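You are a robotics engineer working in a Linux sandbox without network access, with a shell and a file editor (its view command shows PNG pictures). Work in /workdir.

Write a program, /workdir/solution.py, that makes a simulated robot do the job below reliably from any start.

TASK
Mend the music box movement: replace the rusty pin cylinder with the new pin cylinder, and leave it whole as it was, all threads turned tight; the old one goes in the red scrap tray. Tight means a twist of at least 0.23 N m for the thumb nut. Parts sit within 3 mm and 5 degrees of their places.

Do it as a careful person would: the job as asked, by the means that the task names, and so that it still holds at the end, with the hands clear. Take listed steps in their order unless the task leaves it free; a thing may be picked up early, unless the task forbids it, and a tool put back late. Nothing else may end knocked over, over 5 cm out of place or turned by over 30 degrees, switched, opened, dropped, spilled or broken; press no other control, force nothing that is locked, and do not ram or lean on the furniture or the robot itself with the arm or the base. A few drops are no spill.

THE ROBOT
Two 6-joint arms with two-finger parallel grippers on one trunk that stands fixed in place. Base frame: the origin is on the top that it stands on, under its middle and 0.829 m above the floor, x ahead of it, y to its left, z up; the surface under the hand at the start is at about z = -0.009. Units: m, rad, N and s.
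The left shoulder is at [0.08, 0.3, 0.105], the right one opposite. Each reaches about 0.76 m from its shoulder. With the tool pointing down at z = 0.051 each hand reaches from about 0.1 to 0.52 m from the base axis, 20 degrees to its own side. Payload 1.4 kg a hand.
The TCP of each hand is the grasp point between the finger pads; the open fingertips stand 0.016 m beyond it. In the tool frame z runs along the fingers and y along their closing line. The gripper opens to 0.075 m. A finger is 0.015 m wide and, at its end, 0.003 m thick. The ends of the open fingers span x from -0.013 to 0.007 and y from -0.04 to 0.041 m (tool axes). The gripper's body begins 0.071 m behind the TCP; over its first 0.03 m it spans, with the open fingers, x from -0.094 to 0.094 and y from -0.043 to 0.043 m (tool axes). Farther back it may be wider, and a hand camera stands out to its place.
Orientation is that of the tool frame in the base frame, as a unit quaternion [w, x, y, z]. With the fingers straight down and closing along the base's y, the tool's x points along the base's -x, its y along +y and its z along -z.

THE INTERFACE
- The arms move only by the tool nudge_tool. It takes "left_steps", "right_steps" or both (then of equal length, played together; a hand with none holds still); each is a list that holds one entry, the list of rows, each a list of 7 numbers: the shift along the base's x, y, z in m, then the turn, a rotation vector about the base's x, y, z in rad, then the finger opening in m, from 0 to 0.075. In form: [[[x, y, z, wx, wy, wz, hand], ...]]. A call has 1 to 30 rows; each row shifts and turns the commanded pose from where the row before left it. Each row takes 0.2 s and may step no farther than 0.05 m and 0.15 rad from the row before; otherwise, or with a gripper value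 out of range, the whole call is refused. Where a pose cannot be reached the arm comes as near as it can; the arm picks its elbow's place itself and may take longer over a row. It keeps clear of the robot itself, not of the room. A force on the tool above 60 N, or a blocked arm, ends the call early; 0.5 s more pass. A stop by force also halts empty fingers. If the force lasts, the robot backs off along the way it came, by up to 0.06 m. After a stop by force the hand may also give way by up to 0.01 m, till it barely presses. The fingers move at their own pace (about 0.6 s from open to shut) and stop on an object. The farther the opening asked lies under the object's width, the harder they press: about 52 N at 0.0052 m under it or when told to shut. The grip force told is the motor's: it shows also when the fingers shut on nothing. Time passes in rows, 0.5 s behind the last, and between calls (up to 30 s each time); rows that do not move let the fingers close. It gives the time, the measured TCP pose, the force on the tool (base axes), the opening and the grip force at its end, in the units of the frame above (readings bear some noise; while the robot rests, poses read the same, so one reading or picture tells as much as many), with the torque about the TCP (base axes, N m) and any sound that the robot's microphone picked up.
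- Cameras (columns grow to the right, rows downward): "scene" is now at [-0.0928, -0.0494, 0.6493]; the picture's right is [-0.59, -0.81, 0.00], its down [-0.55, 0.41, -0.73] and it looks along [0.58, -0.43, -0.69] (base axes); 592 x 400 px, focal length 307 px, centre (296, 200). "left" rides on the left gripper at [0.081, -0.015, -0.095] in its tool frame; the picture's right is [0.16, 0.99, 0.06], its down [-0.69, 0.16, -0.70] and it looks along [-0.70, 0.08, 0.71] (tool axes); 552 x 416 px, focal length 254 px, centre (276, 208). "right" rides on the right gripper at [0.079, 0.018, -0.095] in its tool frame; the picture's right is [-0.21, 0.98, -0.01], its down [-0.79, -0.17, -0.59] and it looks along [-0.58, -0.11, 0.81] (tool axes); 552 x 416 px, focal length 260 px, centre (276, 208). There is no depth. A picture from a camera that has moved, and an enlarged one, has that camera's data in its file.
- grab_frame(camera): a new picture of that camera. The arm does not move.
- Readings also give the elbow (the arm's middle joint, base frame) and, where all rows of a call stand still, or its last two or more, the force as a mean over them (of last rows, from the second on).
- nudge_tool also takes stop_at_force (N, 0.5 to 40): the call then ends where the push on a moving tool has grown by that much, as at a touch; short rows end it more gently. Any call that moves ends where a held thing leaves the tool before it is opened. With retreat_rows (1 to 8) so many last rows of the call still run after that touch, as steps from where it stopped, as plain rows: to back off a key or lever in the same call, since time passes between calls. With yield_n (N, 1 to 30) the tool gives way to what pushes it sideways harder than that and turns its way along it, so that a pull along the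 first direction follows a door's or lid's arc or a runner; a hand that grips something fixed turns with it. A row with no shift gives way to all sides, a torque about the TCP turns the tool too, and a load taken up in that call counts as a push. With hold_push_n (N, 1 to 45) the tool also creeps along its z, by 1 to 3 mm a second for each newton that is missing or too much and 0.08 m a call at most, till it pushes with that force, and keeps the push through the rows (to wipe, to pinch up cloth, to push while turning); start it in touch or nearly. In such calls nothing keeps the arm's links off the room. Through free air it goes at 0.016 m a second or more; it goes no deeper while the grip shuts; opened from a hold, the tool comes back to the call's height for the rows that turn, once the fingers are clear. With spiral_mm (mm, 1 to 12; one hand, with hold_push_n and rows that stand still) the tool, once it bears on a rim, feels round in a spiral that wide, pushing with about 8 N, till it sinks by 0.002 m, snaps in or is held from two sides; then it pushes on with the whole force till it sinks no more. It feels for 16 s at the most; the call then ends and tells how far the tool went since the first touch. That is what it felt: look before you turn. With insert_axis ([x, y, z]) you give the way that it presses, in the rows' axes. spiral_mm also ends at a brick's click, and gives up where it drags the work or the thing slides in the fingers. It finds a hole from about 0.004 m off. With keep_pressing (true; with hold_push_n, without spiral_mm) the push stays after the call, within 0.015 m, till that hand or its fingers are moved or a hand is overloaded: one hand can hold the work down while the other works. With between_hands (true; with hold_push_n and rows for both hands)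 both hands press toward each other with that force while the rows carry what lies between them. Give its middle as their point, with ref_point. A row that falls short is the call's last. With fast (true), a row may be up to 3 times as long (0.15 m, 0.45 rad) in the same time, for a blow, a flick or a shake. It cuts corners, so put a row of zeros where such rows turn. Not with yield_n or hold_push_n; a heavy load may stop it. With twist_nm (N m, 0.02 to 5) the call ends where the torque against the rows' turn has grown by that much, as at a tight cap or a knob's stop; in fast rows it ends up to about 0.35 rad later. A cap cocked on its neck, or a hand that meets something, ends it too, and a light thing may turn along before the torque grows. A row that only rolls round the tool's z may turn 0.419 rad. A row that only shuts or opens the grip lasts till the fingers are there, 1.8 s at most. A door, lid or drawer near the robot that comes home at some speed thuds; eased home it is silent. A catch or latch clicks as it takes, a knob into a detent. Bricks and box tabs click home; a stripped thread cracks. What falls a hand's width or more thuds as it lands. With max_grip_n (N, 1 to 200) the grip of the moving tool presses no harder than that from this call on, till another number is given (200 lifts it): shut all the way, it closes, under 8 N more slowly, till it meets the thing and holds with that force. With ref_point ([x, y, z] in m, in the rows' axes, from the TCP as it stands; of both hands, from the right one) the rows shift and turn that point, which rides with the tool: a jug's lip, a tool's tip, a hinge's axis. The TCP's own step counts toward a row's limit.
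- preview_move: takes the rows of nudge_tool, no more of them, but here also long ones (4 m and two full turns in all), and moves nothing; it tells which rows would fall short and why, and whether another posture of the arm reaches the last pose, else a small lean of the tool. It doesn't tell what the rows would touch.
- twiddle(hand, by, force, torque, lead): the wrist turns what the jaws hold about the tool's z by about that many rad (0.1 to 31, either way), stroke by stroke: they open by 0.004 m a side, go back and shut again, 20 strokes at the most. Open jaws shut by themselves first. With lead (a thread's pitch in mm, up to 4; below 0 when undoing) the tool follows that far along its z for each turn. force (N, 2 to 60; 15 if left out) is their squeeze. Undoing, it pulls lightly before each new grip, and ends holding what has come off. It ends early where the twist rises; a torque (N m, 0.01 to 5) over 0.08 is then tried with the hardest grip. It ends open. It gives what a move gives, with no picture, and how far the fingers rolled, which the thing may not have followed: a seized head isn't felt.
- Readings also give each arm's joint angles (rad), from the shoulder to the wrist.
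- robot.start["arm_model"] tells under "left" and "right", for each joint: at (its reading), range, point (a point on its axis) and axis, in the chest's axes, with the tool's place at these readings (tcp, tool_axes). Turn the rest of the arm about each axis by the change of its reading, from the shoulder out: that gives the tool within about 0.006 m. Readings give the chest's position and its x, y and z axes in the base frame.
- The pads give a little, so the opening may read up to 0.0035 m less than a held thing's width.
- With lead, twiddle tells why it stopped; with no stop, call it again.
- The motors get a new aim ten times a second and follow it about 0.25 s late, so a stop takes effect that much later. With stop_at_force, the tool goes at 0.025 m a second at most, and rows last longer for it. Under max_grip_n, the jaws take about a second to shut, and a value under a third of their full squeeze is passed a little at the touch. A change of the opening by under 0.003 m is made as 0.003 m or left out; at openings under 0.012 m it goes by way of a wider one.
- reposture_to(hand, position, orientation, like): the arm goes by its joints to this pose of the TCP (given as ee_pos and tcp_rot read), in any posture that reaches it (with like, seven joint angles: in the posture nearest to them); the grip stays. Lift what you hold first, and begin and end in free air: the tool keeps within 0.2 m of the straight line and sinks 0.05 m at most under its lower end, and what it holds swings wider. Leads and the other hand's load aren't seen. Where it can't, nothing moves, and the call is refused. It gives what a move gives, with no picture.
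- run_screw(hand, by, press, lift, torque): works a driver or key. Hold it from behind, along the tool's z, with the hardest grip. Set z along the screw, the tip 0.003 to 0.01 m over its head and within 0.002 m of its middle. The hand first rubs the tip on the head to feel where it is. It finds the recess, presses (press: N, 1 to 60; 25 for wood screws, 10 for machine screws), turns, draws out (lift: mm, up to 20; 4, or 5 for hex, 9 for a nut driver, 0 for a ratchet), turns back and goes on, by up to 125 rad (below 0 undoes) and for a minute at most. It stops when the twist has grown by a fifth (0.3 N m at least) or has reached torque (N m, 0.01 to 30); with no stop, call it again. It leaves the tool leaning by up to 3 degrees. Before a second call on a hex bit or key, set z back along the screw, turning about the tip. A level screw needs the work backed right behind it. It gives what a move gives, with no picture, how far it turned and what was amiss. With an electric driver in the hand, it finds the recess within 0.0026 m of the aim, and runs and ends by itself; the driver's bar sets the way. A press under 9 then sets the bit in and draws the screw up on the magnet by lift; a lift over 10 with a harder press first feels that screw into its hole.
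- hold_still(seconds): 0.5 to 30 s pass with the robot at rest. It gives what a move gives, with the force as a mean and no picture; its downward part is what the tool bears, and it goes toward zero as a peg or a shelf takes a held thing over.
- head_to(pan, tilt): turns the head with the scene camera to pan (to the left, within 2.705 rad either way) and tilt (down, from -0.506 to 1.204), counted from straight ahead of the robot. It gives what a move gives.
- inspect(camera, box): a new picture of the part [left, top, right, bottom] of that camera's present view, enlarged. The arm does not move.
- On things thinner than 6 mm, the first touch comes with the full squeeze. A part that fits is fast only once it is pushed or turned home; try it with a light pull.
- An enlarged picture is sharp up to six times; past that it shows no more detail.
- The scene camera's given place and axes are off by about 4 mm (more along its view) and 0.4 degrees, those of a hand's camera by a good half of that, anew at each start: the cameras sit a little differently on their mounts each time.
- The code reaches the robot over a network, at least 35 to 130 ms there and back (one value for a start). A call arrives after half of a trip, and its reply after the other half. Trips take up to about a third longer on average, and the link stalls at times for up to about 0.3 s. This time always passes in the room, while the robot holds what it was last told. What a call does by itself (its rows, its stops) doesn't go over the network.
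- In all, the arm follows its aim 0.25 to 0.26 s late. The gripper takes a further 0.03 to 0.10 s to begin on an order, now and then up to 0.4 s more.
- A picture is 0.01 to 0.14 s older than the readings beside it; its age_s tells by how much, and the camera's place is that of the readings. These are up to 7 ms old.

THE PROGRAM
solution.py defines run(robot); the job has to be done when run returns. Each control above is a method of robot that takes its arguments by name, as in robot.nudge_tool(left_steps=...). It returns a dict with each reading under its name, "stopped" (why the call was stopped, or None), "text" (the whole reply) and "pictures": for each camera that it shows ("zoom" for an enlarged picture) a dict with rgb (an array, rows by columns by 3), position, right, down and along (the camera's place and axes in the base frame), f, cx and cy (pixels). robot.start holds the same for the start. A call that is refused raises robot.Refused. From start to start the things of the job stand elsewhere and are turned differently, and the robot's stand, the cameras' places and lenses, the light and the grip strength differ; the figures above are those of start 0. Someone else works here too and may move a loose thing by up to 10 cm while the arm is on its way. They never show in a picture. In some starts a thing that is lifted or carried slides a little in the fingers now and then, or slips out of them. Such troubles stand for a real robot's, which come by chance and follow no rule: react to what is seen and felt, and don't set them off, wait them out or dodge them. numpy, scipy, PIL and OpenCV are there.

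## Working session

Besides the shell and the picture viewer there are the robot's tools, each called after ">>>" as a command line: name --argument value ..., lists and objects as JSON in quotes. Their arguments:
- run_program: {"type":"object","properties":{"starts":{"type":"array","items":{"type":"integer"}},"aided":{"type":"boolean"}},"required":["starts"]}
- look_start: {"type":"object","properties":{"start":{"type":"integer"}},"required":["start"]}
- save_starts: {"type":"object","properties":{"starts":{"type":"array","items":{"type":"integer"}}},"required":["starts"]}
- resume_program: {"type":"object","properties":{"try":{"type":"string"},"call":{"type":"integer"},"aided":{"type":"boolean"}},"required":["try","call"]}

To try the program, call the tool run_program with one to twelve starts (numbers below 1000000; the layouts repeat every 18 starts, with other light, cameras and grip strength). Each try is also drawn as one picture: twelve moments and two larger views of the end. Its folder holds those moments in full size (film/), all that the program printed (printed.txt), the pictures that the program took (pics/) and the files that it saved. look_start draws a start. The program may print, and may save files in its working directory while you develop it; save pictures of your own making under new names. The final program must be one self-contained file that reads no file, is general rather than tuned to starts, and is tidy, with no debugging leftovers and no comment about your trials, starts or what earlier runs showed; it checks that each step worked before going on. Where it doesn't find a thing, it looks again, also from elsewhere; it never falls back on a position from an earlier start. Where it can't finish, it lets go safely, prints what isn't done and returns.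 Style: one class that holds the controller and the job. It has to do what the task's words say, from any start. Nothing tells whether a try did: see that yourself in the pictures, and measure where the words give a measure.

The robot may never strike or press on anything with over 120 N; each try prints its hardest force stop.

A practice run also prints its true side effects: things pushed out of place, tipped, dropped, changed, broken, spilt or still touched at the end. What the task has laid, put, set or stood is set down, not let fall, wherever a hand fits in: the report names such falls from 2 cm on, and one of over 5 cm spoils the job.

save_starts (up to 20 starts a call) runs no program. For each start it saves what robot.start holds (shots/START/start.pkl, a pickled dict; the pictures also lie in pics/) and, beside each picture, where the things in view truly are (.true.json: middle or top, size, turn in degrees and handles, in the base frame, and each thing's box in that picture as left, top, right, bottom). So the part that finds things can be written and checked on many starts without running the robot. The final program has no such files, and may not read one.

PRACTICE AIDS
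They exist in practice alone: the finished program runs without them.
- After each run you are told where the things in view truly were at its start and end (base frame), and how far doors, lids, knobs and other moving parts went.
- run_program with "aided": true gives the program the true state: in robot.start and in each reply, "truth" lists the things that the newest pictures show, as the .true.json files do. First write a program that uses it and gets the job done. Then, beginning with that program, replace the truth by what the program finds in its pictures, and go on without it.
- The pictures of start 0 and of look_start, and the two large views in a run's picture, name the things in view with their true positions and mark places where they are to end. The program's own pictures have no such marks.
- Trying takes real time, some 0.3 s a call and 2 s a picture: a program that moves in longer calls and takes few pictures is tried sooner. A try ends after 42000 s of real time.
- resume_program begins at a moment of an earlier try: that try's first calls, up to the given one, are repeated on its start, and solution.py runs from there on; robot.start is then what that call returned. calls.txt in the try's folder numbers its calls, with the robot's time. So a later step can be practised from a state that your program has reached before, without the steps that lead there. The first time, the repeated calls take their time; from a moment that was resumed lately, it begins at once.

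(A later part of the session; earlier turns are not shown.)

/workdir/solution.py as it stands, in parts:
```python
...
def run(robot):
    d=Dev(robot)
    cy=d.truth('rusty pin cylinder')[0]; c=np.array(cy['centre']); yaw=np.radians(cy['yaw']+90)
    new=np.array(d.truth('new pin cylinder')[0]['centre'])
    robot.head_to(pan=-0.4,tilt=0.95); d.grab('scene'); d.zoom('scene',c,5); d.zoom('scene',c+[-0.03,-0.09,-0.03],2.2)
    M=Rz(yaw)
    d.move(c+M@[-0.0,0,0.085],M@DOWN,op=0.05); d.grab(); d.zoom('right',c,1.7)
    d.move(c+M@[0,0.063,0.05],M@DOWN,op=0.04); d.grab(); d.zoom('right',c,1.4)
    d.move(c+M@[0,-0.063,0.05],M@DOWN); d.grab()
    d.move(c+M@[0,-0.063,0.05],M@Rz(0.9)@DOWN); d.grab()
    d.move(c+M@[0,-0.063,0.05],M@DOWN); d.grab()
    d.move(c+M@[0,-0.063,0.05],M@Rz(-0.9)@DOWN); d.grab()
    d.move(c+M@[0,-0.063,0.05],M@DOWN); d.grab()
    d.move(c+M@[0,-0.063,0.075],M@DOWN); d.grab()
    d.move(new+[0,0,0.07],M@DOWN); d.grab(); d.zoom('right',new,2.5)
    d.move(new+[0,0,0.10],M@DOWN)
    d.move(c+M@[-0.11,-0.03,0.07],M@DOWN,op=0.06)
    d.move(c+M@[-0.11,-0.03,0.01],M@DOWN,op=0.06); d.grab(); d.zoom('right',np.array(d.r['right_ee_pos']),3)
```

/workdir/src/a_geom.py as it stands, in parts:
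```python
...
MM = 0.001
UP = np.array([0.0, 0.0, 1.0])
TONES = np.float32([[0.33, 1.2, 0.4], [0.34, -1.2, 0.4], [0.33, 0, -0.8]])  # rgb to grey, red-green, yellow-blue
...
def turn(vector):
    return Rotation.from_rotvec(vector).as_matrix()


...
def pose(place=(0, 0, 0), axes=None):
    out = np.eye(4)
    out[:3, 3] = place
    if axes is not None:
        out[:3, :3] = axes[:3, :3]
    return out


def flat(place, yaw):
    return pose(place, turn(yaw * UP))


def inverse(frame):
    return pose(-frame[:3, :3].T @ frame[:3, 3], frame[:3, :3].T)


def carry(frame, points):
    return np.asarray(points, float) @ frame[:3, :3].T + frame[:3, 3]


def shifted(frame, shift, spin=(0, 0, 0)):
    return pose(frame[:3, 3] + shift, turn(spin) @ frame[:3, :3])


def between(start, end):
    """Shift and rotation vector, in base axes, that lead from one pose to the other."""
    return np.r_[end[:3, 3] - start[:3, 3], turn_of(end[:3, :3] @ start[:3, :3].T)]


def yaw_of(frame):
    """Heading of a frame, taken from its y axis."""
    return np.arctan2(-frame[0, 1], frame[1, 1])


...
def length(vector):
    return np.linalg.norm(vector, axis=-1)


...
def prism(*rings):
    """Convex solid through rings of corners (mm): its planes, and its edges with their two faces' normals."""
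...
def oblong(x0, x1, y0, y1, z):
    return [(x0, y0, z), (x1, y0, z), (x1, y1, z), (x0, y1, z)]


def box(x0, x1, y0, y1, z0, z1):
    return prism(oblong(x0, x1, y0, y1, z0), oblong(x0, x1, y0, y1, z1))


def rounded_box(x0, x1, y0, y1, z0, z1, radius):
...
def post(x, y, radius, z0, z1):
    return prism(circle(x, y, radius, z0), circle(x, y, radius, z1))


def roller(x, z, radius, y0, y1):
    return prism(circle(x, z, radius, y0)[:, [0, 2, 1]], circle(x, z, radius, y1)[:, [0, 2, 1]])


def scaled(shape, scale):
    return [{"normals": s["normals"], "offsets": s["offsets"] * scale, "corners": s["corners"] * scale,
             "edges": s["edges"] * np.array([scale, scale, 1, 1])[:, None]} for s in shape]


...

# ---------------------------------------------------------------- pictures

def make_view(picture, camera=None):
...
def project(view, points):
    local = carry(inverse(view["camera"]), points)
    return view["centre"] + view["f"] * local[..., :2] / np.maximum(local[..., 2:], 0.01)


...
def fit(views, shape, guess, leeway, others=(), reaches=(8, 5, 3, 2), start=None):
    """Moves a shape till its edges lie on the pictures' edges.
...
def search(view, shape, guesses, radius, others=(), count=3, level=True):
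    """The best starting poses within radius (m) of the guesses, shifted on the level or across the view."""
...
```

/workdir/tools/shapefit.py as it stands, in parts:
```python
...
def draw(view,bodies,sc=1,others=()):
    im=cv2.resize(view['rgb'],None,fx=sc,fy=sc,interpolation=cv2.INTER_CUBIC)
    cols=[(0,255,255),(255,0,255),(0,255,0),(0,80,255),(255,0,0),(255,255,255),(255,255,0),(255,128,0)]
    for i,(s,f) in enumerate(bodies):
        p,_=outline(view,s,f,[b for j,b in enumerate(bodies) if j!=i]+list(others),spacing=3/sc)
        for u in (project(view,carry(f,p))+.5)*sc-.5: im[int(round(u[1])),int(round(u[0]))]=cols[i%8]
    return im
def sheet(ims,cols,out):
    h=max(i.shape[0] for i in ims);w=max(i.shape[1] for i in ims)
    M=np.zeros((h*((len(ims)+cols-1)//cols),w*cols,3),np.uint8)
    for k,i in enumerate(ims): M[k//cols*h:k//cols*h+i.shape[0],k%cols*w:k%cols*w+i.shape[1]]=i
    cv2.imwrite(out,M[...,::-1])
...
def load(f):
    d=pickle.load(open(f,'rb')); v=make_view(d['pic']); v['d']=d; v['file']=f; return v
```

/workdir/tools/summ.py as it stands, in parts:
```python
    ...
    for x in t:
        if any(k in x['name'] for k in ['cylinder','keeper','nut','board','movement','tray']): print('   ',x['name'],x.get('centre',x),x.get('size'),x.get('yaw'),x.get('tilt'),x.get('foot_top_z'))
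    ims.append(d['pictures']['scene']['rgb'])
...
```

```bash
cd /workdir; cat > src/b_parts.py <<'E'


# ---------------------------------------------------------------- the parts, in mm at their nominal size
# The movement's axes: origin on its underside midway between the studs, x away from the comb, y away from the key.

SIDES = (-1, 1)
STUD_Y, AXLE_Z, KEEPER_Z, NUT_Z = 63 * MM, 42.4 * MM, 46.4 * MM, 63.3 * MM
MOVEMENT = [
    rounded_box(-55.35, 44.9, -81.2, 81.2, 0.4, 18.9, 3.35),
    box(-47.5, 39.9, -73.9, 73.9, 21.1, 21.2),
    box(-42, -29.2, -27.05, 31.15, 21.2, 33.8),
    box(-29.2, -10, -27.05, 31.15, 32.6, 33.8),
    *[post(-35.25, y, 2.75, 33.8, 34.3) for y in (-15.3, 19)],
    *[post(0, 63 * s, 6.6, 21.2, 46.4) for s in SIDES],
    *[box(-8.4, 8.4, 40.4 * s, 49.45 * s, 21.2, 46.3) for s in SIDES],
    *[box(-8.5, 8.5, 51.25 * s, 55.15 * s, 21.2, 46.3) for s in SIDES]]
KEEPER = [
    box(17.15, 28.5, -39.3, 39.3, 0, 4.2), post(22.85, 0, 5.5, 4.2, 19.2),
    *[box(-10.45, 10.45, 39.3 * s, 72.45 * s, 0, 4.2) for s in SIDES],
    *[box(10.45, 28.5, 39.3 * s, 50.4 * s, 0, 4.2) for s in SIDES]]
CYLINDER = [roller(0, 0, 11.4, -30.45, 33.3), roller(0, 0, 13.5, -35.5, -30.45), roller(0, 0, 2.8, -50, 50)]
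NUT = [post(0, 0, 11.95, -9.55, 0), post(0, 0, 3.1, -1, 0.01)]
TIP = 16 * MM


def fingers(opening, ends_only=False):
    """The fingers, and the gripper's body, in the tool's axes."""
    half, solids = opening / 2 / MM, []
    for s in SIDES:
        rings = [oblong(x0, x1, s * (half + y0), s * (half + y1), z) for x0, x1, y0, y1, z in (
            (-6.8, 4.8, 0, 3, 16), (-30.3, 5.4, 0.7, 7.5, -11.2), (-46.6, 5.4, 2, 15.3, -30), (-55, 6, 2, 32, -71))]
        tip, middle, root = (prism(a, b) for a, b in zip(rings, rings[1:]))
        solids += [{**tip, "edges": tip["edges"][np.r_[0:4, 8:12]]}, {**middle, "edges": middle["edges"][8:]}]
        solids += [] if ends_only else [root]
    return solids + ([] if ends_only else [box(-80, 5, -50, 50, -110, -68)])


def hand_down(yaw):
    return turn(yaw * UP) @ np.diag([-1.0, 1.0, -1.0])
E
cat > src/x_core.py <<'E'


class Repair:
    def __init__(self, robot):
        self.robot = robot
        self.opening = 0.075
        self.take(robot.start)
        self.lens = {name: make_view(p) for name, p in robot.start.get("pictures",{}).items()}
        if 'right' in self.lens:
            self.given_mount = inverse(self.read) @ self.lens["right"]["camera"]
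            self.mount = self.given_mount
        self.error = np.zeros(6)
        self.scale = 1.0
        self.at = {}

    def take(self, reply):
        self.reply = reply
        w, x, y, z = reply["right_tcp_rot"]
        self.read = pose(reply["right_ee_pos"], Rotation.from_quat([x, y, z, w]).as_matrix())
        return reply

    def tool(self):
        return shifted(self.read, self.error[:3], self.error[3:])

    def shape(self, name):
        return scaled({"movement": MOVEMENT, "keeper": KEEPER, "old": CYLINDER, "new": CYLINDER}.get(name, NUT), self.scale)

    def bodies(self, *but):
        return [(self.shape(n), f) for n, f in self.at.items() if n not in but] + [(fingers(self.reply["right_opening"]), self.tool())]

    def nudge(self, delta, pace=0.02, still=0, **options):
        delta = np.r_[delta, np.zeros(6 - len(delta))]
        count = int(min(28, max(1, np.ceil(length(delta[:3]) / pace), np.ceil(length(delta[3:]) / 0.14))))
        rows = [[*map(float, delta / count), self.opening]] * count + [[0.0] * 6 + [self.opening]] * still
        return self.take(self.robot.nudge_tool(right_steps=[rows], **options))

    def move(self, goal, tolerance=None, pace=0.02):
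        self.nudge(between(self.tool(), goal), pace)
        for _ in range(8 if tolerance else 0):
            miss = between(self.tool(), goal)
            if length(miss[:3]) < tolerance and length(miss[3:]) < 10 * tolerance:
                return True
            self.nudge(0.8 * miss)

    def look(self, camera, points):
        lens = self.lens[camera]
        if camera == "right":
            lens = {**lens, "camera": self.tool() @ self.mount}
        pixels = np.clip(project(lens, points), 0, lens["size"])
        share = np.clip(np.max((np.ptp(pixels, axis=0) + 24) / lens["size"]), 1 / 6, 1)
        size = np.round(lens["size"] * share)
        corner = np.clip(np.round((pixels.max(0) + pixels.min(0) - size) / 2), 0, lens["size"] - size)
        view = make_view(self.robot.inspect(camera=camera, box=[int(v) for v in (*corner, *(corner + size))])["pictures"]["zoom"])
        if camera == "right":
            self.read = view["camera"] @ inverse(self.given_mount)
            view["camera"] = self.tool() @ self.mount
        return view

    def corners(self, name):
        return carry(self.at[name], np.concatenate([s["corners"] for s in self.shape(name)]))

    def calibrate(self):
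        shape = fingers(self.reply["right_opening"], True)
        view = self.look("right", carry(self.tool(), np.concatenate([s["corners"] for s in shape])))
        view["camera"] = self.given_mount
        found, support = max((fit([view], shape, np.eye(4), [0.003] * 3 + [1e-5] * 3, start=s) for s in search(view, shape, [np.eye(4)], 0.008, level=False)), key=lambda f: f[1])
        self.mount = inverse(found) @ self.given_mount
        self.log('calib', found[:3, 3] * 1000, support)

    def sight(self, leeway=(0.002, 0.008)):
        view = self.look("right", self.corners("movement"))
        shape, known, others = self.shape("movement"), self.at["movement"], self.bodies("movement")
        starts = search(view, shape, [shifted(known, 0, a * UP) for a in (-leeway[1], 0, leeway[1])], 3 * leeway[0], others, level=False)
        found, support = max((fit([view], shape, known, np.repeat(leeway, 3), others, start=s) for s in starts), key=lambda f: f[1])
        self.error = between(self.read, known @ inverse(found) @ self.tool())
        view["camera"] = self.tool() @ self.mount
        self.log('sight', self.error[:3] * 1000, np.degrees(self.error[3:]), round(support, 2))
        return view

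    def measure(self, name, leeway, view=None):
        view = view or self.look("right", self.corners(name))
        shape, known, others = self.shape(name), self.at[name], self.bodies(name)
        starts = search(view, shape, [known], 3 * max(leeway[:3]), others, level=False)
        found, support = max((fit([view], shape, known, leeway, others, start=s) for s in starts), key=lambda f: f[1])
        d = between(known, found)
        self.log('measure', name, d[:3] * 1000, np.degrees(d[3:]), round(support, 2), 'in hand', (inverse(self.tool()) @ found)[:3, 3] * 1000)
        self.at[name] = found
        return view
E
cat > src/z_dev.py <<'E'


# ================================================================ development harness
import pickle, time, sys, traceback
np.set_printoptions(precision=2, suppress=True, linewidth=200)


class Spy:
    def __init__(self, robot, job):
        self._r, self._j, self.start, self.Refused = robot, job, robot.start, robot.Refused

    def __getattr__(self, name):
        def call(**kw):
            j = self._j
            j.flush_view()
            pickle.dump((j.n, {k: v for k, v in j.__dict__.items() if k not in ('robot', 'f', 'sf', 'pending', 'lens', 'reply')}), j.sf); j.sf.flush()
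            j.n += 1
            r = getattr(self._r, name)(**kw)
            j.truth = r.get('truth', j.truth)
            if 'right_ee_pos' in r:
                kw = dict(kw)
                for h in ('right', 'left'):
                    if h + '_steps' in kw:
                        a = np.array(kw.pop(h + '_steps')[0]); s = a[:, :6].sum(0)
                        kw[h[0]] = '%s %s n%d op%.1f' % (np.round(s[:3] * 1000, 1), np.round(np.degrees(s[3:]), 1), len(a), a[-1, 6] * 1000)
                extra = [l for l in r['text'].split('\n') if not l.startswith(('left_', 'right_', 'chest', 'head', 'time', 'right joints', 'left joints'))]
                w, x, y, z = r['right_tcp_rot']; R = Rotation.from_quat([x, y, z, w]).as_matrix() @ hand_down(0).T
                j.log('  #%d' % j.n, name.replace('nudge_tool', ''), *['%s=%s' % kv for kv in kw.items()], '-> t%s' % r['time'], np.array(r['right_ee_pos']) * 1000,
                      np.round(Rotation.from_matrix(R).as_euler('zyx', degrees=True)[::-1], 1), 'F', r['right_ft_force'], 'Mz', r['right_moment'][2], 'op %.1f' % (r['right_opening'] * 1000), r['right_grip_force'], r['stopped'] or '', extra or '')
            return r
        return call


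class Dev(Repair):
    def __init__(self, robot, resume=None):
        self.f, self.sf, self.n, self.pending, self.truth = open('log.txt', 'w'), open('states.pkl', 'wb'), 0, None, robot.start.get('truth')
        if resume:
            self.robot = Spy(robot, self)
            with open('../%s/states.pkl' % resume[0], 'rb') as f:
                while True:
                    n, st = pickle.load(f)
                    if n == resume[1]: break
            self.__dict__.update(st); self.lens = pickle.load(open('../%s/lens.pkl' % resume[0], 'rb'))
            self.take(self.robot.hold_still(seconds=0.5))
        else:
            super().__init__(Spy(robot, self))

    def log(self, *a):
        print(*a, file=self.f, flush=True)

    def flush_view(self):
        if self.pending:
            v, n = self.pending; self.pending = None
            pickle.dump(self.lens, open('lens.pkl', 'wb'))
            pickle.dump({'view': {k: x for k, x in v.items() if k not in ('tones', 'maps')}, 'at': dict(self.at), 'scale': self.scale, 'tool': self.tool(), 'opening': self.reply['right_opening'], 'truth': self.truth, 'bodies': self.bodies()}, open('v%03d.pkl' % n, 'wb'))

    def look(self, *a, **k):
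        v = super().look(*a, **k); self.pending = (v, self.n); self.log('  #%d look' % self.n, a[0]); return v

    def true(self, name):
        return sorted([t for t in self.truth if t['name'] == name and 'centre' in t], key=lambda t: t['centre'][1])

    def tell(self):
        self.log('TRUE', *['%s %s y%s t%s;' % (t['name'][:9], np.array(t['centre']) * 1000, t['yaw'], t['tilt']) for t in self.truth or [] if 'centre' in t and any(k in t['name'] for k in ('cylinder', 'keeper', 'nut', 'movement'))])

    def finish(self):
        self.flush_view()
        pickle.dump((self.n, {k: v for k, v in self.__dict__.items() if k not in ('robot', 'f', 'sf', 'pending', 'lens', 'reply')}), self.sf); self.sf.flush()
E
cat > exp.py <<'E'

def setup(j):
    j.take(j.robot.head_to(pan=-0.3,tilt=0.95)); j.lens['scene']=make_view(j.robot.grab_frame(camera='scene')['pictures']['scene'])
    k=j.scale=j.true('repair board')[0]['size'][0]/0.381
    c=np.array(j.true('rusty pin cylinder')[0]['centre']); n=[t['centre'] for t in j.true('thumb nut')]; d=np.subtract(n[1],n[0])
    W=flat(c-UP*AXLE_Z*k,np.arctan2(-d[0],d[1]))
    j.at={'movement':W,'keeper':W@pose(UP*KEEPER_Z*k),'old':W@pose(UP*AXLE_Z*k),'nutR':W@pose([0,-STUD_Y*k,NUT_Z*k]),'nutL':W@pose([0,STUD_Y*k,NUT_Z*k])}
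    j.opening=0.06
    j.move(pose(carry(W,[0,0,0.13]),hand_down(yaw_of(W)))); j.calibrate(); j.sight((0.008,0.06))
def run(robot):
    j=Dev(robot); setup(j); W=j.at['movement']; R=hand_down(yaw_of(W))
    j.opening=0.036
    for name in ('nutR',):
        j.move(pose(j.at[name][:3,3]+UP*0.03,R),0.002); j.sight(); j.measure(name,[.0005,.0005,.002,1e-4,1e-4,1e-4])
        g=pose(j.at[name][:3,3]+UP*(TIP-0.0098)+R[:,0]*0.0005,R)
        j.move(g,0.0006,pace=0.008); j.sight(); j.move(g,0.0005); j.sight(); j.measure(name,[.0005,.0005,.002,1e-4,1e-4,1e-4]); j.tell()
        for i in range(3):
            j.take(j.robot.twiddle(hand='right',by=-6.,force=30,torque=0.6,lead=-1.0)); j.sight(); j.tell()
            j.look('scene',j.corners('movement')); j.measure(name,[.002,.002,.002,1e-4,1e-4,1e-4])
            if j.reply['right_opening']<0.026: break
    j.finish()
E
cat > mk.sh <<'E'
#!/bin/bash
cd /workdir; cat src/a_geom.py src/b_parts.py src/${1:-x_core}.py src/z_dev.py exp.py > solution.py; python3 -m py_compile solution.py; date
E
chmod +x mk.sh; ./mk.sh
cat > tools/show.py <<'E'
import sys; sys.path.insert(0,'/workdir/tools')
from shapefit import *
def lv(f):
    d=pickle.load(open(f,'rb')); v=d['view']; v['tones']=cv2.GaussianBlur(v['rgb'].astype(np.float32),(0,0),0.7)@TONES; v['d']=d; v['file']=f; return v
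if __name__=='__main__':
    run=glob.glob('/workdir/runs/'+sys.argv[1]+('' if 'start' in sys.argv[1] else '*'))[0]; cols=int(sys.argv[2]); sc=float(sys.argv[3]); ims=[]
    for a in sys.argv[4:]:
        raw=a.endswith('r'); v=lv('%s/v%03d.pkl'%(run,int(a.rstrip('r'))))
        im=draw(v,[] if raw else v['d']['bodies'],sc); cv2.putText(im,a,(4,16),0,.6,(0,255,255),2); ims.append(im)
    sheet(ims,cols,'/workdir/pics/a.png')
E
```

```text
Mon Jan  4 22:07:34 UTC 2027
```

>>> run_program --starts '[4]' --aided true

```text
start 4: the program ran to its end; ended at 68 s after 34 calls; force stops 0; side effects: music nut1 is still touched; music nut1 was turned back after it was tightened; picture: runs/008_start4/film.png
truly, at the start (base frame, m): new pin cylinder middle [0.395, -0.307, 0.025], turned -82.0 degrees; bearing keeper middle [0.369, -0.109, 0.059], turned -82.0 degrees; thumb nut middle [0.351, -0.048, 0.061], turned 93.0 degrees; thumb nut middle [0.369, -0.172, 0.059], turned -82.0 degrees; rusty pin cylinder middle [0.36, -0.11, 0.045], turned -82.0 degrees; red scrap tray top [0.301, -0.317, 0.006], turned -82.0 degrees; roller heater lid middle [0.471, 0.294, 0.096], turned to -0.0 degrees (shut 0.0, open 95.0); roller heater middle [0.472, 0.294, 0.03], turned -82.0 degrees; roller heater switch middle [0.413, 0.21, 0.023], turned to -0.0 degrees (shut 0.0, open 50.0); red scrap tray middle [0.301, -0.317, 0.01], turned -82.0 degrees; hot roller middle [0.294, 0.375, 0.025], turned 98.0 degrees; repair board middle [0.331, -0.196, 0.012], turned -82.0 degrees; hair dryer middle [0.282, 0.282, 0.03], turned -82.0 degrees; hair dryer cord middle [0.498, 0.446, 0.05]; curling wand cord middle [0.582, -0.358, 0.044]; cleaner start button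 middle [0.354, 0.474, 0.02], slid to -0.0 (shut 0.0, open 0.003)
truly, at the end (base frame, m): new pin cylinder middle [0.395, -0.307, 0.025], turned -82.0 degrees; bearing keeper middle [0.368, -0.11, 0.058], turned -82.0 degrees; thumb nut middle [0.351, -0.049, 0.061], turned 93.0 degrees; thumb nut middle [0.368, -0.173, 0.06], turned 26.0 degrees; rusty pin cylinder middle [0.359, -0.111, 0.045], turned -82.0 degrees; red scrap tray top [0.301, -0.317, 0.006], turned -82.0 degrees; roller heater lid middle [0.471, 0.294, 0.096], turned to -0.0 degrees (shut 0.0, open 95.0); music box movement middle [0.354, -0.112, 0.033], turned -82.0 degrees; repair board middle [0.331, -0.196, 0.012], turned -82.0 degrees; roller heater middle [0.472, 0.294, 0.03], turned -82.0 degrees; hair dryer switch middle [0.295, 0.317, 0.042], turned to -0.0 degrees (shut 0.0, open 50.0); roller heater switch middle [0.413, 0.21, 0.023], turned to -0.0 degrees (shut 0.0, open 50.0); hot roller middle [0.294, 0.375, 0.025], turned 98.0 degrees; red scrap tray middle [0.301, -0.317, 0.01], turned -82.0 degrees; hair dryer middle [0.282, 0.282, 0.03], turned -82.0 degrees; hair dryer cord middle [0.498, 0.446, 0.05]
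truly, parts that move: roller heater lid turns from 0 (shut) to 95 (open) degrees: -0 at the start, -0 to -0 on the way, -0 at the end; roller heater switch turns from 0 (shut) to 50 (open) degrees: -0 at the start, -0 to -0 on the way, -0 at the end; cleaner start button slides from 0 (shut) to 3 (open) mm: -0 at the start, -0 to -0 on the way, -0 at the end; wax heat dial turns from 0 (shut) to 140 (open) degrees: 0 at the start, 0 to 0 on the way, 0 at the end; hair dryer switch turns from 0 (shut) to 50 (open) degrees: -0 at the start, -0 to -0 on the way, -0 at the end
```

```bash
cd /workdir; cat runs/008*/log.txt | tr -s ' ' | tr -d ','; python3 tools/show.py 008 3 1 4 21 22 25r 33r 34
```

```text
 #1 head_to pan=-0.3 tilt=0.95 -> t1.2 [ 396.6 -295.1 123.8] [ 0.5 1. -0. ] F [-0.3 -0.1 1.2] Mz 0.01 op 75.0 0.1 
 #3 r=[-36.6 185.1 9. ] [-0.4 -1.1 8.3] n10 op60.0 -> t3.9 [ 358.7 -110.5 134. ] [0.6 0. 8.3] F [-5.0 -4.2 -3.8] Mz 0.05 op 60.1 0.0 
 #4 look right
calib [ 2.85 -1.38 -2.84] 0.7647148969963572
 #5 look right
sight [ 0.71 -3.43 0.12] [-0.52 1.66 -2.04] 0.75
 #6 r=[ 9.6 -58.7 -38.4] [-0.1 -1.6 2. ] n4 op36.0 -> t5.7 [ 368.6 -165.7 91. ] [-0. -0.8 10.2] F [4.9 3.3 0.7] Mz -0.05 op 36.0 0.0 
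 #7 r=[-0.2 -2.3 3.7] [ 0.5 -0.7 0.1] n1 op36.0 -> t6.4 [ 369. -168.7 94.5] [ 0.2 -1.5 10.2] F [7.0 3.5 0.8] Mz -0.08 op 36.0 0.1 
 #8 look right
sight [-1.3 -1.46 0.1 ] [-0.31 1.92 -1.86] 0.72
 #9 look right
measure nutR [ 0.09 -0.21 -0.21] [ 0. 0. -0.] 0.79 in hand [-1.09 -2.63 29.17]
 #10 r=[ 0.8 -2.5 -23. ] [ 0.1 -0.2 -0.2] n3 op36.0 -> t8.0 [ 369.3 -171.6 73. ] [ 0.4 -2.1 10.2] F [-0.9 0.4 -0.4] Mz -0.02 op 36.0 0.0 
 #11 r=[ 0.5 0.6 -1.1] [-0.1 0.2 -0.1] n1 op36.0 -> t8.8 [ 369.3 -171.6 73. ] [ 0.4 -2.1 10.2] F [2.0 2.0 -0.8] Mz -0.01 op 36.0 0.1 
 #12 r=[ 0.5 0.6 -1.1] [-0.1 0.2 -0.1] n1 op36.0 -> t9.6 [ 369.5 -171.5 72.8] [ 0.5 -2.1 10.2] F [0.1 0.4 0.0] Mz -0.02 op 36.0 0.0 
 #13 r=[ 0.3 0.5 -0.9] [-0.2 0.2 -0.1] n1 op36.0 -> t10.3 [ 369.1 -171.4 72.3] [ 0.4 -2. 10. ] F [-2.9 -0.9 -1.2] Mz 0.05 op 36.0 0.0 
 #14 r=[ 0.6 0.4 -0.5] [-0.1 0.1 0.1] n1 op36.0 -> t11.1 [ 369.1 -171.3 72.2] [ 0.4 -1.9 10.1] F [-3.7 -1.6 -1.5] Mz 0.01 op 36.0 0.1 
 #15 r=[ 0.6 0.4 -0.4] [-0. 0. 0.] n1 op36.0 -> t11.9 [ 370.7 -170.4 72. ] [ 0.4 -1.9 10.1] F [-3.9 -1.3 -1.3] Mz 0.02 op 36.0 0.1 
 #16 r=[-0.6 -0.4 -0.3] [-0. 0. 0.] n1 op36.0 -> t12.7 [ 371. -170.6 71.9] [ 0.3 -2. 10. ] F [-1.1 -1.1 0.7] Mz 0.0 op 36.0 0.0 
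 #17 r=[-0.9 -0.2 -0.2] [0. 0.1 0.1] n1 op36.0 -> t13.5 [ 371. -170.3 72.1] [ 0.4 -2.1 10.1] F [3.0 2.2 1.8] Mz 0.02 op 36.0 0.1 
 #18 r=[-0.9 -0.4 -0.3] [-0.1 0.2 0. ] n1 op36.0 -> t14.2 [ 370.7 -170.8 72.1] [ 0.3 -1.9 10. ] F [1.3 0.0 1.2] Mz -0.03 op 36.0 0.0 
 #19 look right
sight [-0.77 -1.85 0.19] [-0.18 1.86 -1.85] 0.71
 #20 r=[-1.1 0.1 -0.6] [-0.1 0.1 0.1] n1 op36.0 -> t15.2 [ 370.7 -170.8 72. ] [ 0.3 -1.9 10. ] F [1.2 -0.6 0.8] Mz -0.03 op 36.0 0.0 
 #21 r=[-1.1 0.3 -0.3] [-0.1 0.1 0.1] n1 op36.0 -> t16.0 [ 368. -171.3 70.6] [ 0. -1.5 10.2] F [-2.9 -0.7 -0.6] Mz -0.02 op 36.0 0.1 
 #22 r=[1.1 0.7 0.8] [ 0.1 -0.3 -0.1] n1 op36.0 -> t16.8 [ 368.4 -171.3 70.6] [ 0.1 -1.6 10.1] F [-3.3 -1.0 0.4] Mz 0.0 op 36.0 0.0 
 #23 r=[0.8 0.7 0.8] [ 0. -0.2 0. ] n1 op36.0 -> t17.6 [ 368.5 -171. 70.8] [ 0. -1.6 10.2] F [0.6 0.2 -0.6] Mz -0.01 op 36.0 0.0 
 #24 r=[0.7 0.4 0.6] [ 0.1 -0.2 -0.1] n1 op36.0 -> t18.4 [ 368.4 -170.9 70.8] [ 0. -1.6 10.2] F [-0.7 -1.6 -0.9] Mz 0.0 op 36.0 0.0 
 #25 r=[0.8 0.4 0.6] [ 0.1 -0.2 -0.1] n1 op36.0 -> t19.1 [ 369.2 -170. 72.1] [ 0.3 -1.8 10.2] F [-3.1 -1.2 -1.2] Mz 0.05 op 36.0 0.1 
 #26 r=[ 0.1 -0.4 -0.4] [-0.1 -0. -0.1] n1 op36.0 -> t19.9 [ 369.8 -170.1 72. ] [ 0.3 -1.9 10.2] F [0.6 0.9 -0.4] Mz -0.01 op 36.0 0.1 
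 #27 r=[-0.3 -0.3 -0.3] [-0.1 0.1 -0.1] n1 op36.0 -> t20.7 [ 369.8 -170.4 72. ] [ 0.3 -1.9 10.1] F [3.6 1.9 0.9] Mz -0.01 op 36.0 0.0 
 #28 r=[-0.3 -0. -0.3] [-0.1 0.1 0. ] n1 op36.0 -> t21.5 [ 370.5 -169.7 71.6] [ 0.3 -2. 10.2] F [-0.7 -0.7 1.0] Mz 0.05 op 36.0 0.1 
 #29 look right
sight [-0.74 -2.87 0.2 ] [-0.12 1.9 -2.02] 0.7
 #30 look right
measure nutR [ 0.1 0.07 -0.18] [ 0. 0. -0.] 0.75 in hand [0.52 0.67 6.45]
TRUE new pin c [ 395. -307. 25.] y-82.0 t0; bearing k [ 369. -109. 59.] y-82.0 t0; thumb nut [351. -48. 61.] y93.0 t0; thumb nut [ 369. -172. 59.] y-82.0 t0; rusty pin [ 360. -110. 45.] y-82.0 t0; music box [ 355. -111. 33.] y-82.0 t0;
 #31 twiddle hand=right by=-6.0 force=30 torque=0.6 lead=-1.0 -> t67.9 [ 369.5 -166.9 73.7] [ -0.7 -2.2 148.3] F [1.8 1.0 0.3] Mz 0.02 op 22.9 27.7 the arm has no room for the strokes ['fingers rolled: -1.972' 'strokes: 5' 'stopped: the arm has no room for the strokes']
 #32 look right
sight [ 1. -5.61 -3.05] [-0.6 2.17 -1.62] 0.68
TRUE new pin c [ 395. -307. 25.] y-82.0 t0; bearing k [ 368. -110. 58.] y-82.0 t0; thumb nut [351. -49. 61.] y93.0 t0; thumb nut [ 368. -173. 60.] y26.0 t0; rusty pin [ 359. -111. 45.] y-82.0 t0; music box [ 354. -112. 33.] y-82.0 t0;
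 #33 look scene
 #34 look right
measure nutR [-0.13 0.72 0.3 ] [ 0. -0. 0.] 0.71 in hand [-2.05 0.01 4.79]Traceback (most recent call last):
  File "/workdir/tools/show.py", line 8, in <module>
    raw=a.endswith('r'); v=lv('%s/v%03d.pkl'%(run,int(a.rstrip('r'))))
                           ~~^^^^^^^^^^^^^^^^^^^^^^^^^^^^^^^^^^^^^^^^^
  File "/workdir/tools/show.py", line 4, in lv
    d=pickle.load(open(f,'rb')); v=d['view']; v['tones']=cv2.GaussianBlur(v['rgb'].astype(np.float32),(0,0),0.7)@TONES; v['d']=d; v['file']=f; return v
                  ~~~~^^^^^^^^
FileNotFoundError: [Errno 2] No such file or directory: '/workdir/runs/008_start4/v021.pkl'
```

View /workdir/pics/a.png

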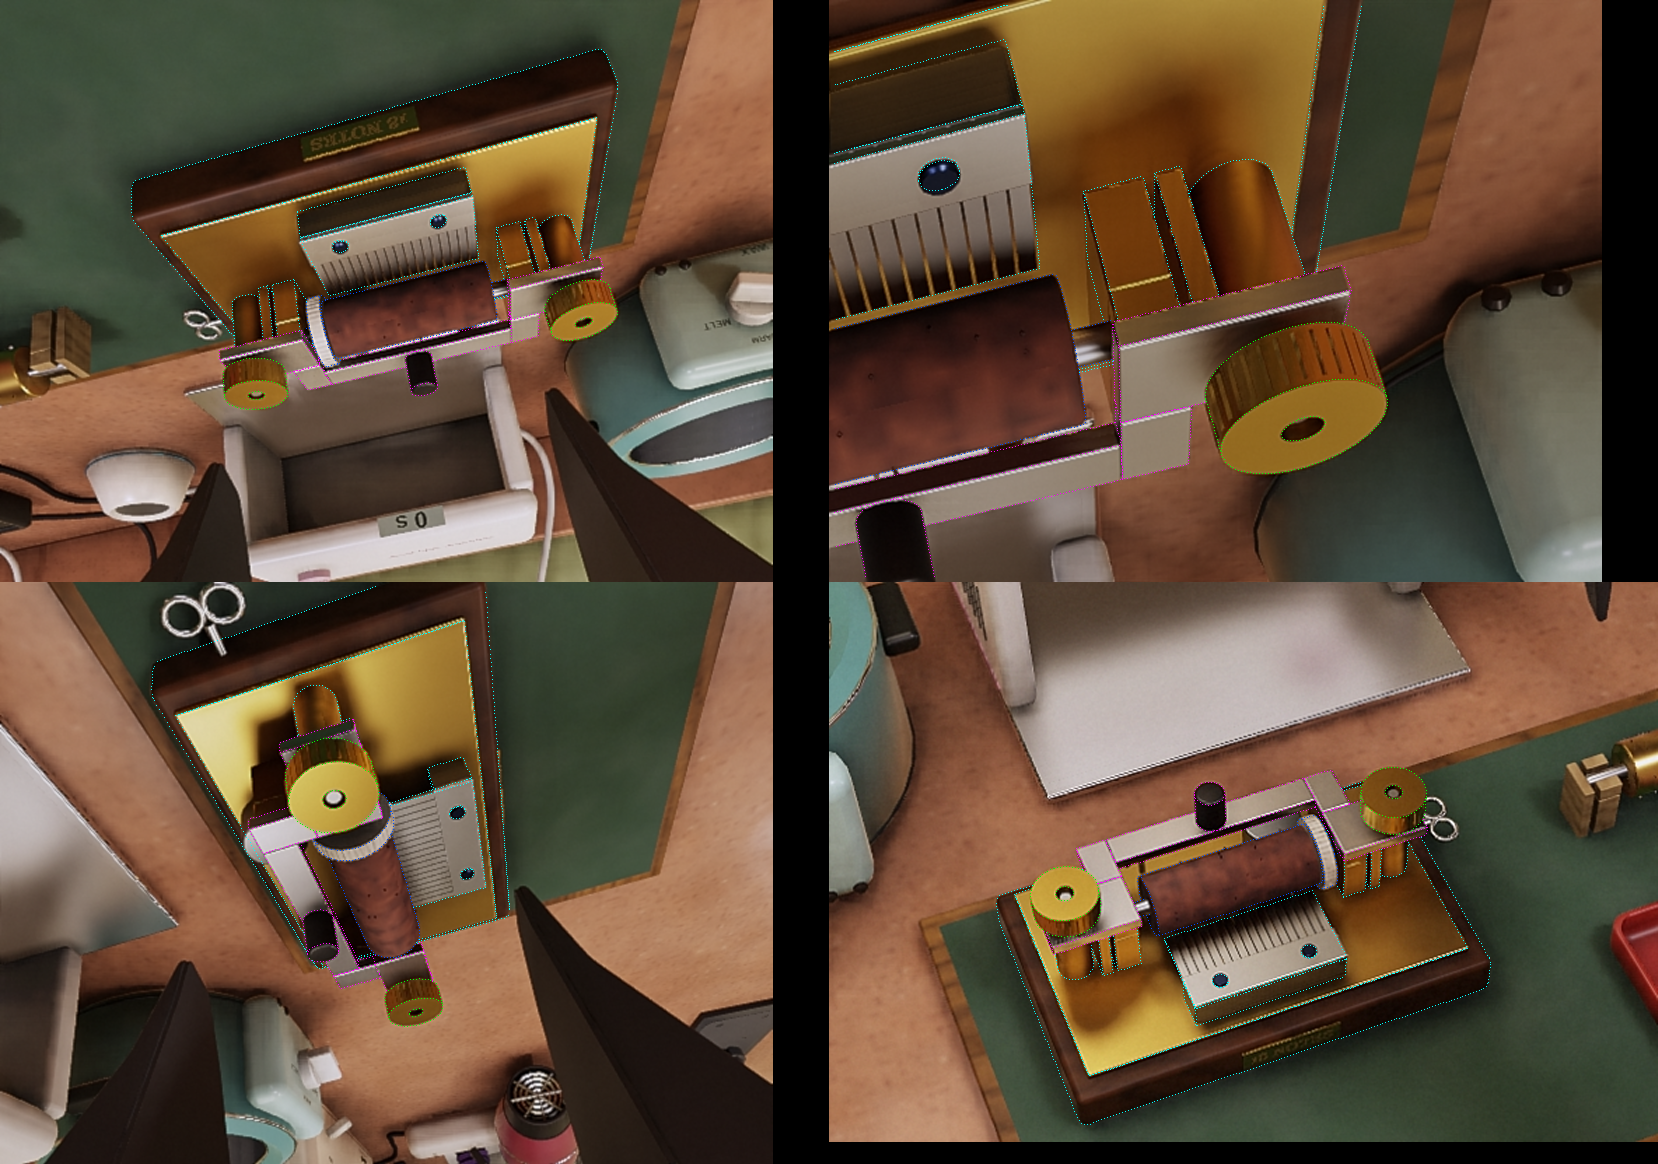

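```bash
cd /workdir; python3 - <<'E'
s=open('src/x_core.py').read()
s=s.replace("        self.error = np.zeros(6)\n","        self.arm = robot.start['arm_model']['right']\n        self.error = np.zeros(6)\n")
s+='''
    def jacobian(self):
        """Shift and turn of the tool for each joint's turn."""
        frame, axes, points = np.eye(4), [], []
        for angle, at, point, axis in zip(self.reply["right_joint angles"], self.arm["at"], self.arm["point"], self.arm["axis"]):
            axes.append(frame[:3, :3] @ axis)
            points.append(carry(frame, point))
            frame = frame @ pose(point, turn(np.multiply(axis, angle - at))) @ pose(np.negative(point))
        return np.c_[np.cross(axes, carry(frame, self.arm["tcp"]) - points), axes].T

    def trim(self, miss):
        wrist = self.jacobian()[:, 4:]
        self.nudge(wrist @ np.linalg.solve(wrist[[0, 1, 5]], np.asarray(miss)[[0, 1, 5]]))
'''
open('src/x_core.py','w').write(s)
s=open('src/z_dev.py').read()
s=s.replace("r = getattr(self._r, name)(**kw)","t0 = time.time(); r = getattr(self._r, name)(**kw); dt = time.time() - t0").replace("'-> t%s' % r['time']","'-> t%s(%.0f)' % (r['time'], dt)")
open('src/z_dev.py','w').write(s)
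s=open('exp.py').read()
open('src/y_setup.py','w').write(s[:s.index('def run')])
E
sed -i 's/src\/z_dev.py exp.py/src\/z_dev.py src\/y_setup.py exp.py/' mk.sh
cat > exp.py <<'E'
def run(robot):
    j=Dev(robot); setup(j); W=j.at['movement']; R=hand_down(yaw_of(W))
    j.opening=0.036; name='nutR'
    j.move(pose(j.at[name][:3,3]+UP*0.03,R),0.002); j.sight(); j.measure(name,[.0005,.0005,.002,1e-4,1e-4,1e-4])
    for ax in (0,1):
        for s in [1]*4+[-1]*5:
            j.trim(np.eye(6)[ax]*s*0.0005)
    g=pose(j.at[name][:3,3]+UP*(TIP-0.0098)+R[:,0]*0.0005,R)
    j.move(g,0.0015,pace=0.008)
    def roll(a,rate=0.3,**kw):
        n=int(np.ceil(abs(a)/rate)); z=-j.read[:3,2]
        j.take(j.robot.nudge_tool(right_steps=[[[0,0,0,*map(float,z*a/n),j.opening]]*n],**kw))
    j.nudge([0,0,0,0,0,-1.4]); j.sight(); j.measure(name,[.0005,.0005,.002,1e-4,1e-4,1e-4])
    for i in range(7):
        j.opening=0.; j.nudge([0,0,0],max_grip_n=40)
        j.nudge([0,0,0.0013,0,0,2.8]); j.sight(); j.measure(name,[.0005,.0005,.002,1e-4,1e-4,1e-4]); j.tell()
        j.opening=0.036; j.nudge([0,0,0])
        j.nudge([0,0,0,0,0,-2.8])
    j.look('scene',j.corners('movement'))
    j.finish()
E
./mk.sh
cat > lg <<'E'
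#!/bin/bash
# lg run [sed range]
f=$(ls -d /workdir/runs/$1 2>/dev/null || ls -d /workdir/runs/$1* | head -1)
tr -s ' ' < $f/log.txt | tr -d ',' | sed 's/\[ /[/g; s/ \]/]/g; s/-0\.\([] ]\)/0\1/g; s/\.\([] ]\)/\1/g' | sed -n "${2:-1,\$}p"
E
chmod +x lg
```

```text
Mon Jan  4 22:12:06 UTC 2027
```

>>> run_program --starts '[4]' --aided true

```text
start 4: the program ran to its end; ended at 110 s after 76 calls; force stops 0; side effects: the hand isn't clear of music nut1; music nut1 was turned back after it was tightened; picture: runs/009_start4/film.png
truly, at the start (base frame, m): new pin cylinder middle [0.395, -0.307, 0.025], turned -82.0 degrees; bearing keeper middle [0.369, -0.109, 0.059], turned -82.0 degrees; thumb nut middle [0.351, -0.048, 0.061], turned 93.0 degrees; thumb nut middle [0.369, -0.172, 0.059], turned -82.0 degrees; rusty pin cylinder middle [0.36, -0.11, 0.045], turned -82.0 degrees; red scrap tray top [0.301, -0.317, 0.006], turned -82.0 degrees; roller heater lid middle [0.471, 0.294, 0.096], turned to -0.0 degrees (shut 0.0, open 95.0); roller heater middle [0.472, 0.294, 0.03], turned -82.0 degrees; roller heater switch middle [0.413, 0.21, 0.023], turned to -0.0 degrees (shut 0.0, open 50.0); red scrap tray middle [0.301, -0.317, 0.01], turned -82.0 degrees; hot roller middle [0.294, 0.375, 0.025], turned 98.0 degrees; repair board middle [0.331, -0.196, 0.012], turned -82.0 degrees; hair dryer middle [0.282, 0.282, 0.03], turned -82.0 degrees; hair dryer cord middle [0.498, 0.446, 0.05]; curling wand cord middle [0.582, -0.358, 0.044]; cleaner start button middle [0.354, 0.474, 0.02], slid to -0.0 (shut 0.0, open 0.003)
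truly, at the end (base frame, m): new pin cylinder middle [0.395, -0.307, 0.025], turned -82.0 degrees; bearing keeper middle [0.373, -0.115, 0.058], turned -80.0 degrees; thumb nut middle [0.352, -0.054, 0.061], turned 95.0 degrees; thumb nut middle [0.374, -0.177, 0.062], turned -53.0 degrees; rusty pin cylinder middle [0.364, -0.115, 0.045], turned -80.0 degrees; red scrap tray top [0.301, -0.318, 0.006], turned -82.0 degrees; roller heater lid middle [0.471, 0.294, 0.096], turned to -0.0 degrees (shut 0.0, open 95.0); music box movement middle [0.358, -0.117, 0.033], turned -80.0 degrees; repair board middle [0.331, -0.196, 0.012], turned -82.0 degrees; roller heater middle [0.472, 0.294, 0.03], turned -82.0 degrees; roller heater switch middle [0.413, 0.21, 0.023], turned to -0.0 degrees (shut 0.0, open 50.0); hot roller middle [0.294, 0.375, 0.025], turned 98.0 degrees; hair dryer middle [0.282, 0.282, 0.03], turned -82.0 degrees; red scrap tray middle [0.301, -0.318, 0.01], turned -82.0 degrees; nail lamp middle [0.534, -0.136, 0.047], turned -82.0 degrees; hair dryer cord middle [0.498, 0.446, 0.05]
truly, parts that move: roller heater lid turns from 0 (shut) to 95 (open) degrees: -0 at the start, -0 to -0 on the way, -0 at the end; roller heater switch turns from 0 (shut) to 50 (open) degrees: -0 at the start, -0 to -0 on the way, -0 at the end; cleaner start button slides from 0 (shut) to 3 (open) mm: -0 at the start, -0 to -0 on the way, -0 at the end; wax heat dial turns from 0 (shut) to 140 (open) degrees: 0 at the start, 0 to 0 on the way, 0 at the end
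```

```bash
cd /workdir; ./lg 009 13,30p | cut -d' ' -f2,12-15 | tr '\n' ' '; echo;  ./lg 009 '31,$p' | grep -v look | sed 's/TRUE.*t0; thumb nut\(.*\); rusty.*; music/TRUE \1/' | head -40; python3 tools/show.py 009 3 1 33 75 76r
```

```text
sed: -e expression #1, char 7: extra characters after command
sed: -e expression #1, char 6: extra characters after command
Traceback (most recent call last):
  File "/workdir/tools/show.py", line 8, in <module>
    raw=a.endswith('r'); v=lv('%s/v%03d.pkl'%(run,int(a.rstrip('r'))))
                           ~~^^^^^^^^^^^^^^^^^^^^^^^^^^^^^^^^^^^^^^^^^
  File "/workdir/tools/show.py", line 4, in lv
    d=pickle.load(open(f,'rb')); v=d['view']; v['tones']=cv2.GaussianBlur(v['rgb'].astype(np.float32),(0,0),0.7)@TONES; v['d']=d; v['file']=f; return v
                  ~~~~^^^^^^^^
FileNotFoundError: [Errno 2] No such file or directory: '/workdir/runs/009_start4/v075.pkl'
```

```bash
cd /workdir; ./lg 009 13,30 | cut -d' ' -f3,14-16 | tr '\n' ' '; echo;  ./lg 009 '31,$' | grep -v look | sed 's/TRUE.*t0; thumb nut\(.*\); rusty.*; music/TRUE \1/' | head -34; ./lg 009 | grep TRUE | sed 's/TRUE.*t0; thumb nut\(.*\); rusty.*; music/TRUE \1/'; ls runs/009*/v*
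```

```text
r=[0.5 -169.9 94.6] [0.3 r=[0.5 -169.8 94.7] [0.3 r=[0.5 -169.2 95.2] [0.4 r=[0.5 -169.3 94.5] [0.4 r=[-0.5 -169.3 94.7] [0.4 r=[-0.5 -169.3 94.6] [0.4 r=[-0.5 -169.5 95.1] [0.4 r=[-0.5 -169.5 95.1] [0.4 r=[-0.5 -169.5 95.1] [0.4 r=[0 -170.3 95.4] [0.3 r=[0 -170.4 95.5] [0.4 r=[0 -170.1 95.5] [0.4 r=[0 -170.1 95.3] [0.6 r=[0 -170.2 95.5] [0.7 r=[0 -170.3 95.5] [0.7 r=[0 -170.6 95.6] [0.6 r=[0 -170.5 95.5] [0.6 r=[0 -170.5 95.5] [0.6 
 #28 r=[2 -0.3 -23.8] [-0.3 -0.2 -0.5] n3 op36.0 -> t22.1(1) [370.8 -170.6 78.9] [0.5 -2.7 10.3] F [1.4 0.5 1.7] Mz 0.03 op 36.0 0.0 
 #29 r=[-0.6 -0.1 -5.8] [-0.1 0.7 -0.2] n1 op36.0 -> t22.9(1) [370 -170.4 73.6] [0.3 -2.5 10.2] F [0.0 0.9 2.0] Mz 0.02 op 36.0 0.1 
 #30 r=[0 -0.3 -1.5] [0 0.5 -0.1] n1 op36.0 -> t23.7(1) [369.8 -170.9 71.5] [0.3 -2 10.1] F [-1.3 -0.3 -0.2] Mz -0.04 op 36.0 0.0 
 #31 r=[0 0 0] [0 0 -80.2] n10 op36.0 -> t26.3(8) [365.6 -164 70.8] [0.6 1.3 -69.1] F [2.6 2.3 3.3] Mz 0.08 op 35.9 0.1 
sight [0.18 0.39 0.68] [0.1 1.8 -1.7] 0.73
measure nutR [-0.29 -0.08 0.21] [0 0 0] 0.76 in hand [-8.89 0.38 5.24]
 #34 max_grip_n=40 r=[0 0 0] [0 0 0] n1 op0.0 -> t28.0(6) [367.3 -166.1 70.6] [0 0.7 -69.5] F [3.1 1.0 2.2] Mz 0.12 op 22.6 34.8 
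 #35 r=[0 0 1.3] [0 0 160.4] n20 op0.0 -> t32.6(17) [370.9 -173.8 71.5] [0.8 -0.5 89.2] F [2.6 4.2 3.6] Mz -0.05 op 22.4 33.5 
sight [-2.18 -5.13 -1.25] [-0.36 1.7 -2.15] 0.73
measure nutR [-0.11 -0.26 0.23] [0 0 0] 0.74 in hand [-6.24 0.07 4.39]
TRUE  [369 -173 60] y74.0 t0 box [355 -111 33] y-82.0 t0;
 #38 r=[0 0 0] [0 0 0] n1 op36.0 -> t34.2(3) [371.3 -172.7 71.2] [1.1 -0.5 89.8] F [2.3 1.4 1.6] Mz -0.05 op 36.3 0.1 
 #39 r=[0 0 0] [0 0 -160.4] n20 op36.0 -> t38.8(10) [367.8 -166.2 71] [-0.3 0.8 -69.4] F [2.6 1.9 1.9] Mz 0.05 op 36.3 0.1 
 #40 max_grip_n=40 r=[0 0 0] [0 0 0] n1 op0.0 -> t40.1(4) [368 -167.9 70.7] [-0.4 0.8 -69.8] F [1.9 0.6 0.9] Mz 0.03 op 23.0 35.3 
 #41 r=[0 0 1.3] [0 0 160.4] n20 op0.0 -> t44.7(17) [371.1 -172.5 72] [0.9 -0.6 89.2] F [1.0 2.9 2.4] Mz -0.11 op 22.7 34.0 
sight [-2.57 -4.32 -1.26] [-0.62 1.66 -2.32] 0.75
measure nutR [-0.09 0.07 0.7] [0 0 0] 0.73 in hand [-4.74 0.1 4.36]
TRUE  [370 -173 60] y-129.0 t0 box [355 -112 34] y-81.0 t0;
 #44 r=[0 0 0] [0 0 0] n1 op36.0 -> t46.1(2) [371 -172.6 71.6] [0.9 -0.6 89.8] F [2.9 1.9 0.6] Mz -0.04 op 35.7 0.1 
 #45 r=[0 0 0] [0 0 -160.4] n20 op36.0 -> t50.7(8) [369.4 -168.6 71.2] [-0.8 0.7 -69.2] F [4.0 2.8 1.8] Mz 0.08 op 35.7 0.0 
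 #46 max_grip_n=40 r=[0 0 0] [0 0 0] n1 op0.0 -> t51.8(4) [369.1 -169.2 70.9] [-1 0.6 -69.6] F [2.3 1.2 0.9] Mz 0.01 op 23.0 34.5 
 #47 r=[0 0 1.3] [0 0 160.4] n20 op0.0 -> t56.4(18) [372 -171.6 72.4] [1 -0.7 89] F [-0.5 0.8 2.0] Mz -0.07 op 22.7 33.6 
sight [-3 -3.94 -1.68] [-0.56 1.38 -2.44] 0.76
measure nutR [0.2 0.54 0.68] [0 0 0] 0.73 in hand [-3.24 0.07 3.88]
TRUE new pin c [395 -307 25] y-82.0 t0; bearing k [370 -111 59] y-82.0 t1; thumb nut [352 -49 61] y94.0 t1; thumb nut [371 -173 61] y30.0 t1; rusty pin [361 -111 45] y-81.0 t1; music box [356 -112 34] y-81.0 t1;
 #50 r=[0 0 0] [0 0 0] n1 op36.0 -> t57.8(3) [371.4 -171.6 71.9] [1.2 -0.4 89.8] F [3.1 1.7 -0.2] Mz -0.07 op 35.7 0.2 
 #51 r=[0 0 0] [0 0 -160.4] n20 op36.0 -> t62.4(6) [370.3 -170.8 71.6] [-1.4 0.6 -69.8] F [3.1 1.5 0.4] Mz 0.07 op 35.7 0.1 
 #52 max_grip_n=40 r=[0 0 0] [0 0 0] n1 op0.0 -> t63.7(4) [369.9 -171.2 71.4] [-1.4 0.4 -70] F [0.4 1.5 0.3] Mz 0.07 op 22.6 34.8 
 #53 r=[0 0 1.3] [0 0 160.4] n20 op0.0 -> t68.3(15) [373 -170.6 73.2] [1.1 -0.8 89] F [3.6 3.8 0.6] Mz -0.08 op 22.4 33.5 
sight [-3.99 -3.12 -1.8] [-0.56 1.41 -2.69] 0.75
measure nutR [-0.05 -0.28 -0.03] [0 0 0] 0.73 in hand [-1.52 0.01 4.22]
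TRUE  [371 -174 61] y-171.0 t0 box [356 -113 34] y-81.0 t0;
 #56 r=[0 0 0] [0 0 0] n1 op36.0 -> t69.7(2) [372.6 -171.1 73.1] [1.2 -0.6 89.8] F [1.2 3.0 0.1] Mz -0.06 op 36.3 0.1 
 #57 r=[0 0 0] [0 0 -160.4] n20 op36.0 -> t74.2(4) [370.3 -171.4 73] [-1.2 0.4 -69.5] F [0.6 0.8 0.6] Mz 0.05 op 36.3 0.1 
TRUE  [369 -173 60] y74.0 t0 box [355 -111 33] y-82.0 t0;
TRUE  [370 -173 60] y-129.0 t0 box [355 -112 34] y-81.0 t0;
TRUE new pin c [395 -307 25] y-82.0 t0; bearing k [370 -111 59] y-82.0 t1; thumb nut [352 -49 61] y94.0 t1; thumb nut [371 -173 61] y30.0 t1; rusty pin [361 -111 45] y-81.0 t1; music box [356 -112 34] y-81.0 t1;
TRUE  [371 -174 61] y-171.0 t0 box [356 -113 34] y-81.0 t0;
TRUE  [371 -176 62] y-13.0 t0 box [356 -115 34] y-81.0 t0;
TRUE  [373 -177 62] y146.0 t1 box [357 -116 34] y-80.0 t0;
TRUE  [375 -177 62] y-54.0 t0 box [358 -117 34] y-80.0 t0;
runs/009_start4/v004.pkl
runs/009_start4/v005.pkl
runs/009_start4/v008.pkl
runs/009_start4/v009.pkl
runs/009_start4/v032.pkl
runs/009_start4/v033.pkl
runs/009_start4/v036.pkl
runs/009_start4/v037.pkl
runs/009_start4/v042.pkl
runs/009_start4/v043.pkl
runs/009_start4/v048.pkl
runs/009_start4/v049.pkl
runs/009_start4/v054.pkl
runs/009_start4/v055.pkl
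runs/009_start4/v060.pkl
runs/009_start4/v061.pkl
runs/009_start4/v066.pkl
runs/009_start4/v067.pkl
runs/009_start4/v072.pkl
runs/009_start4/v073.pkl
runs/009_start4/v076.pkl
```

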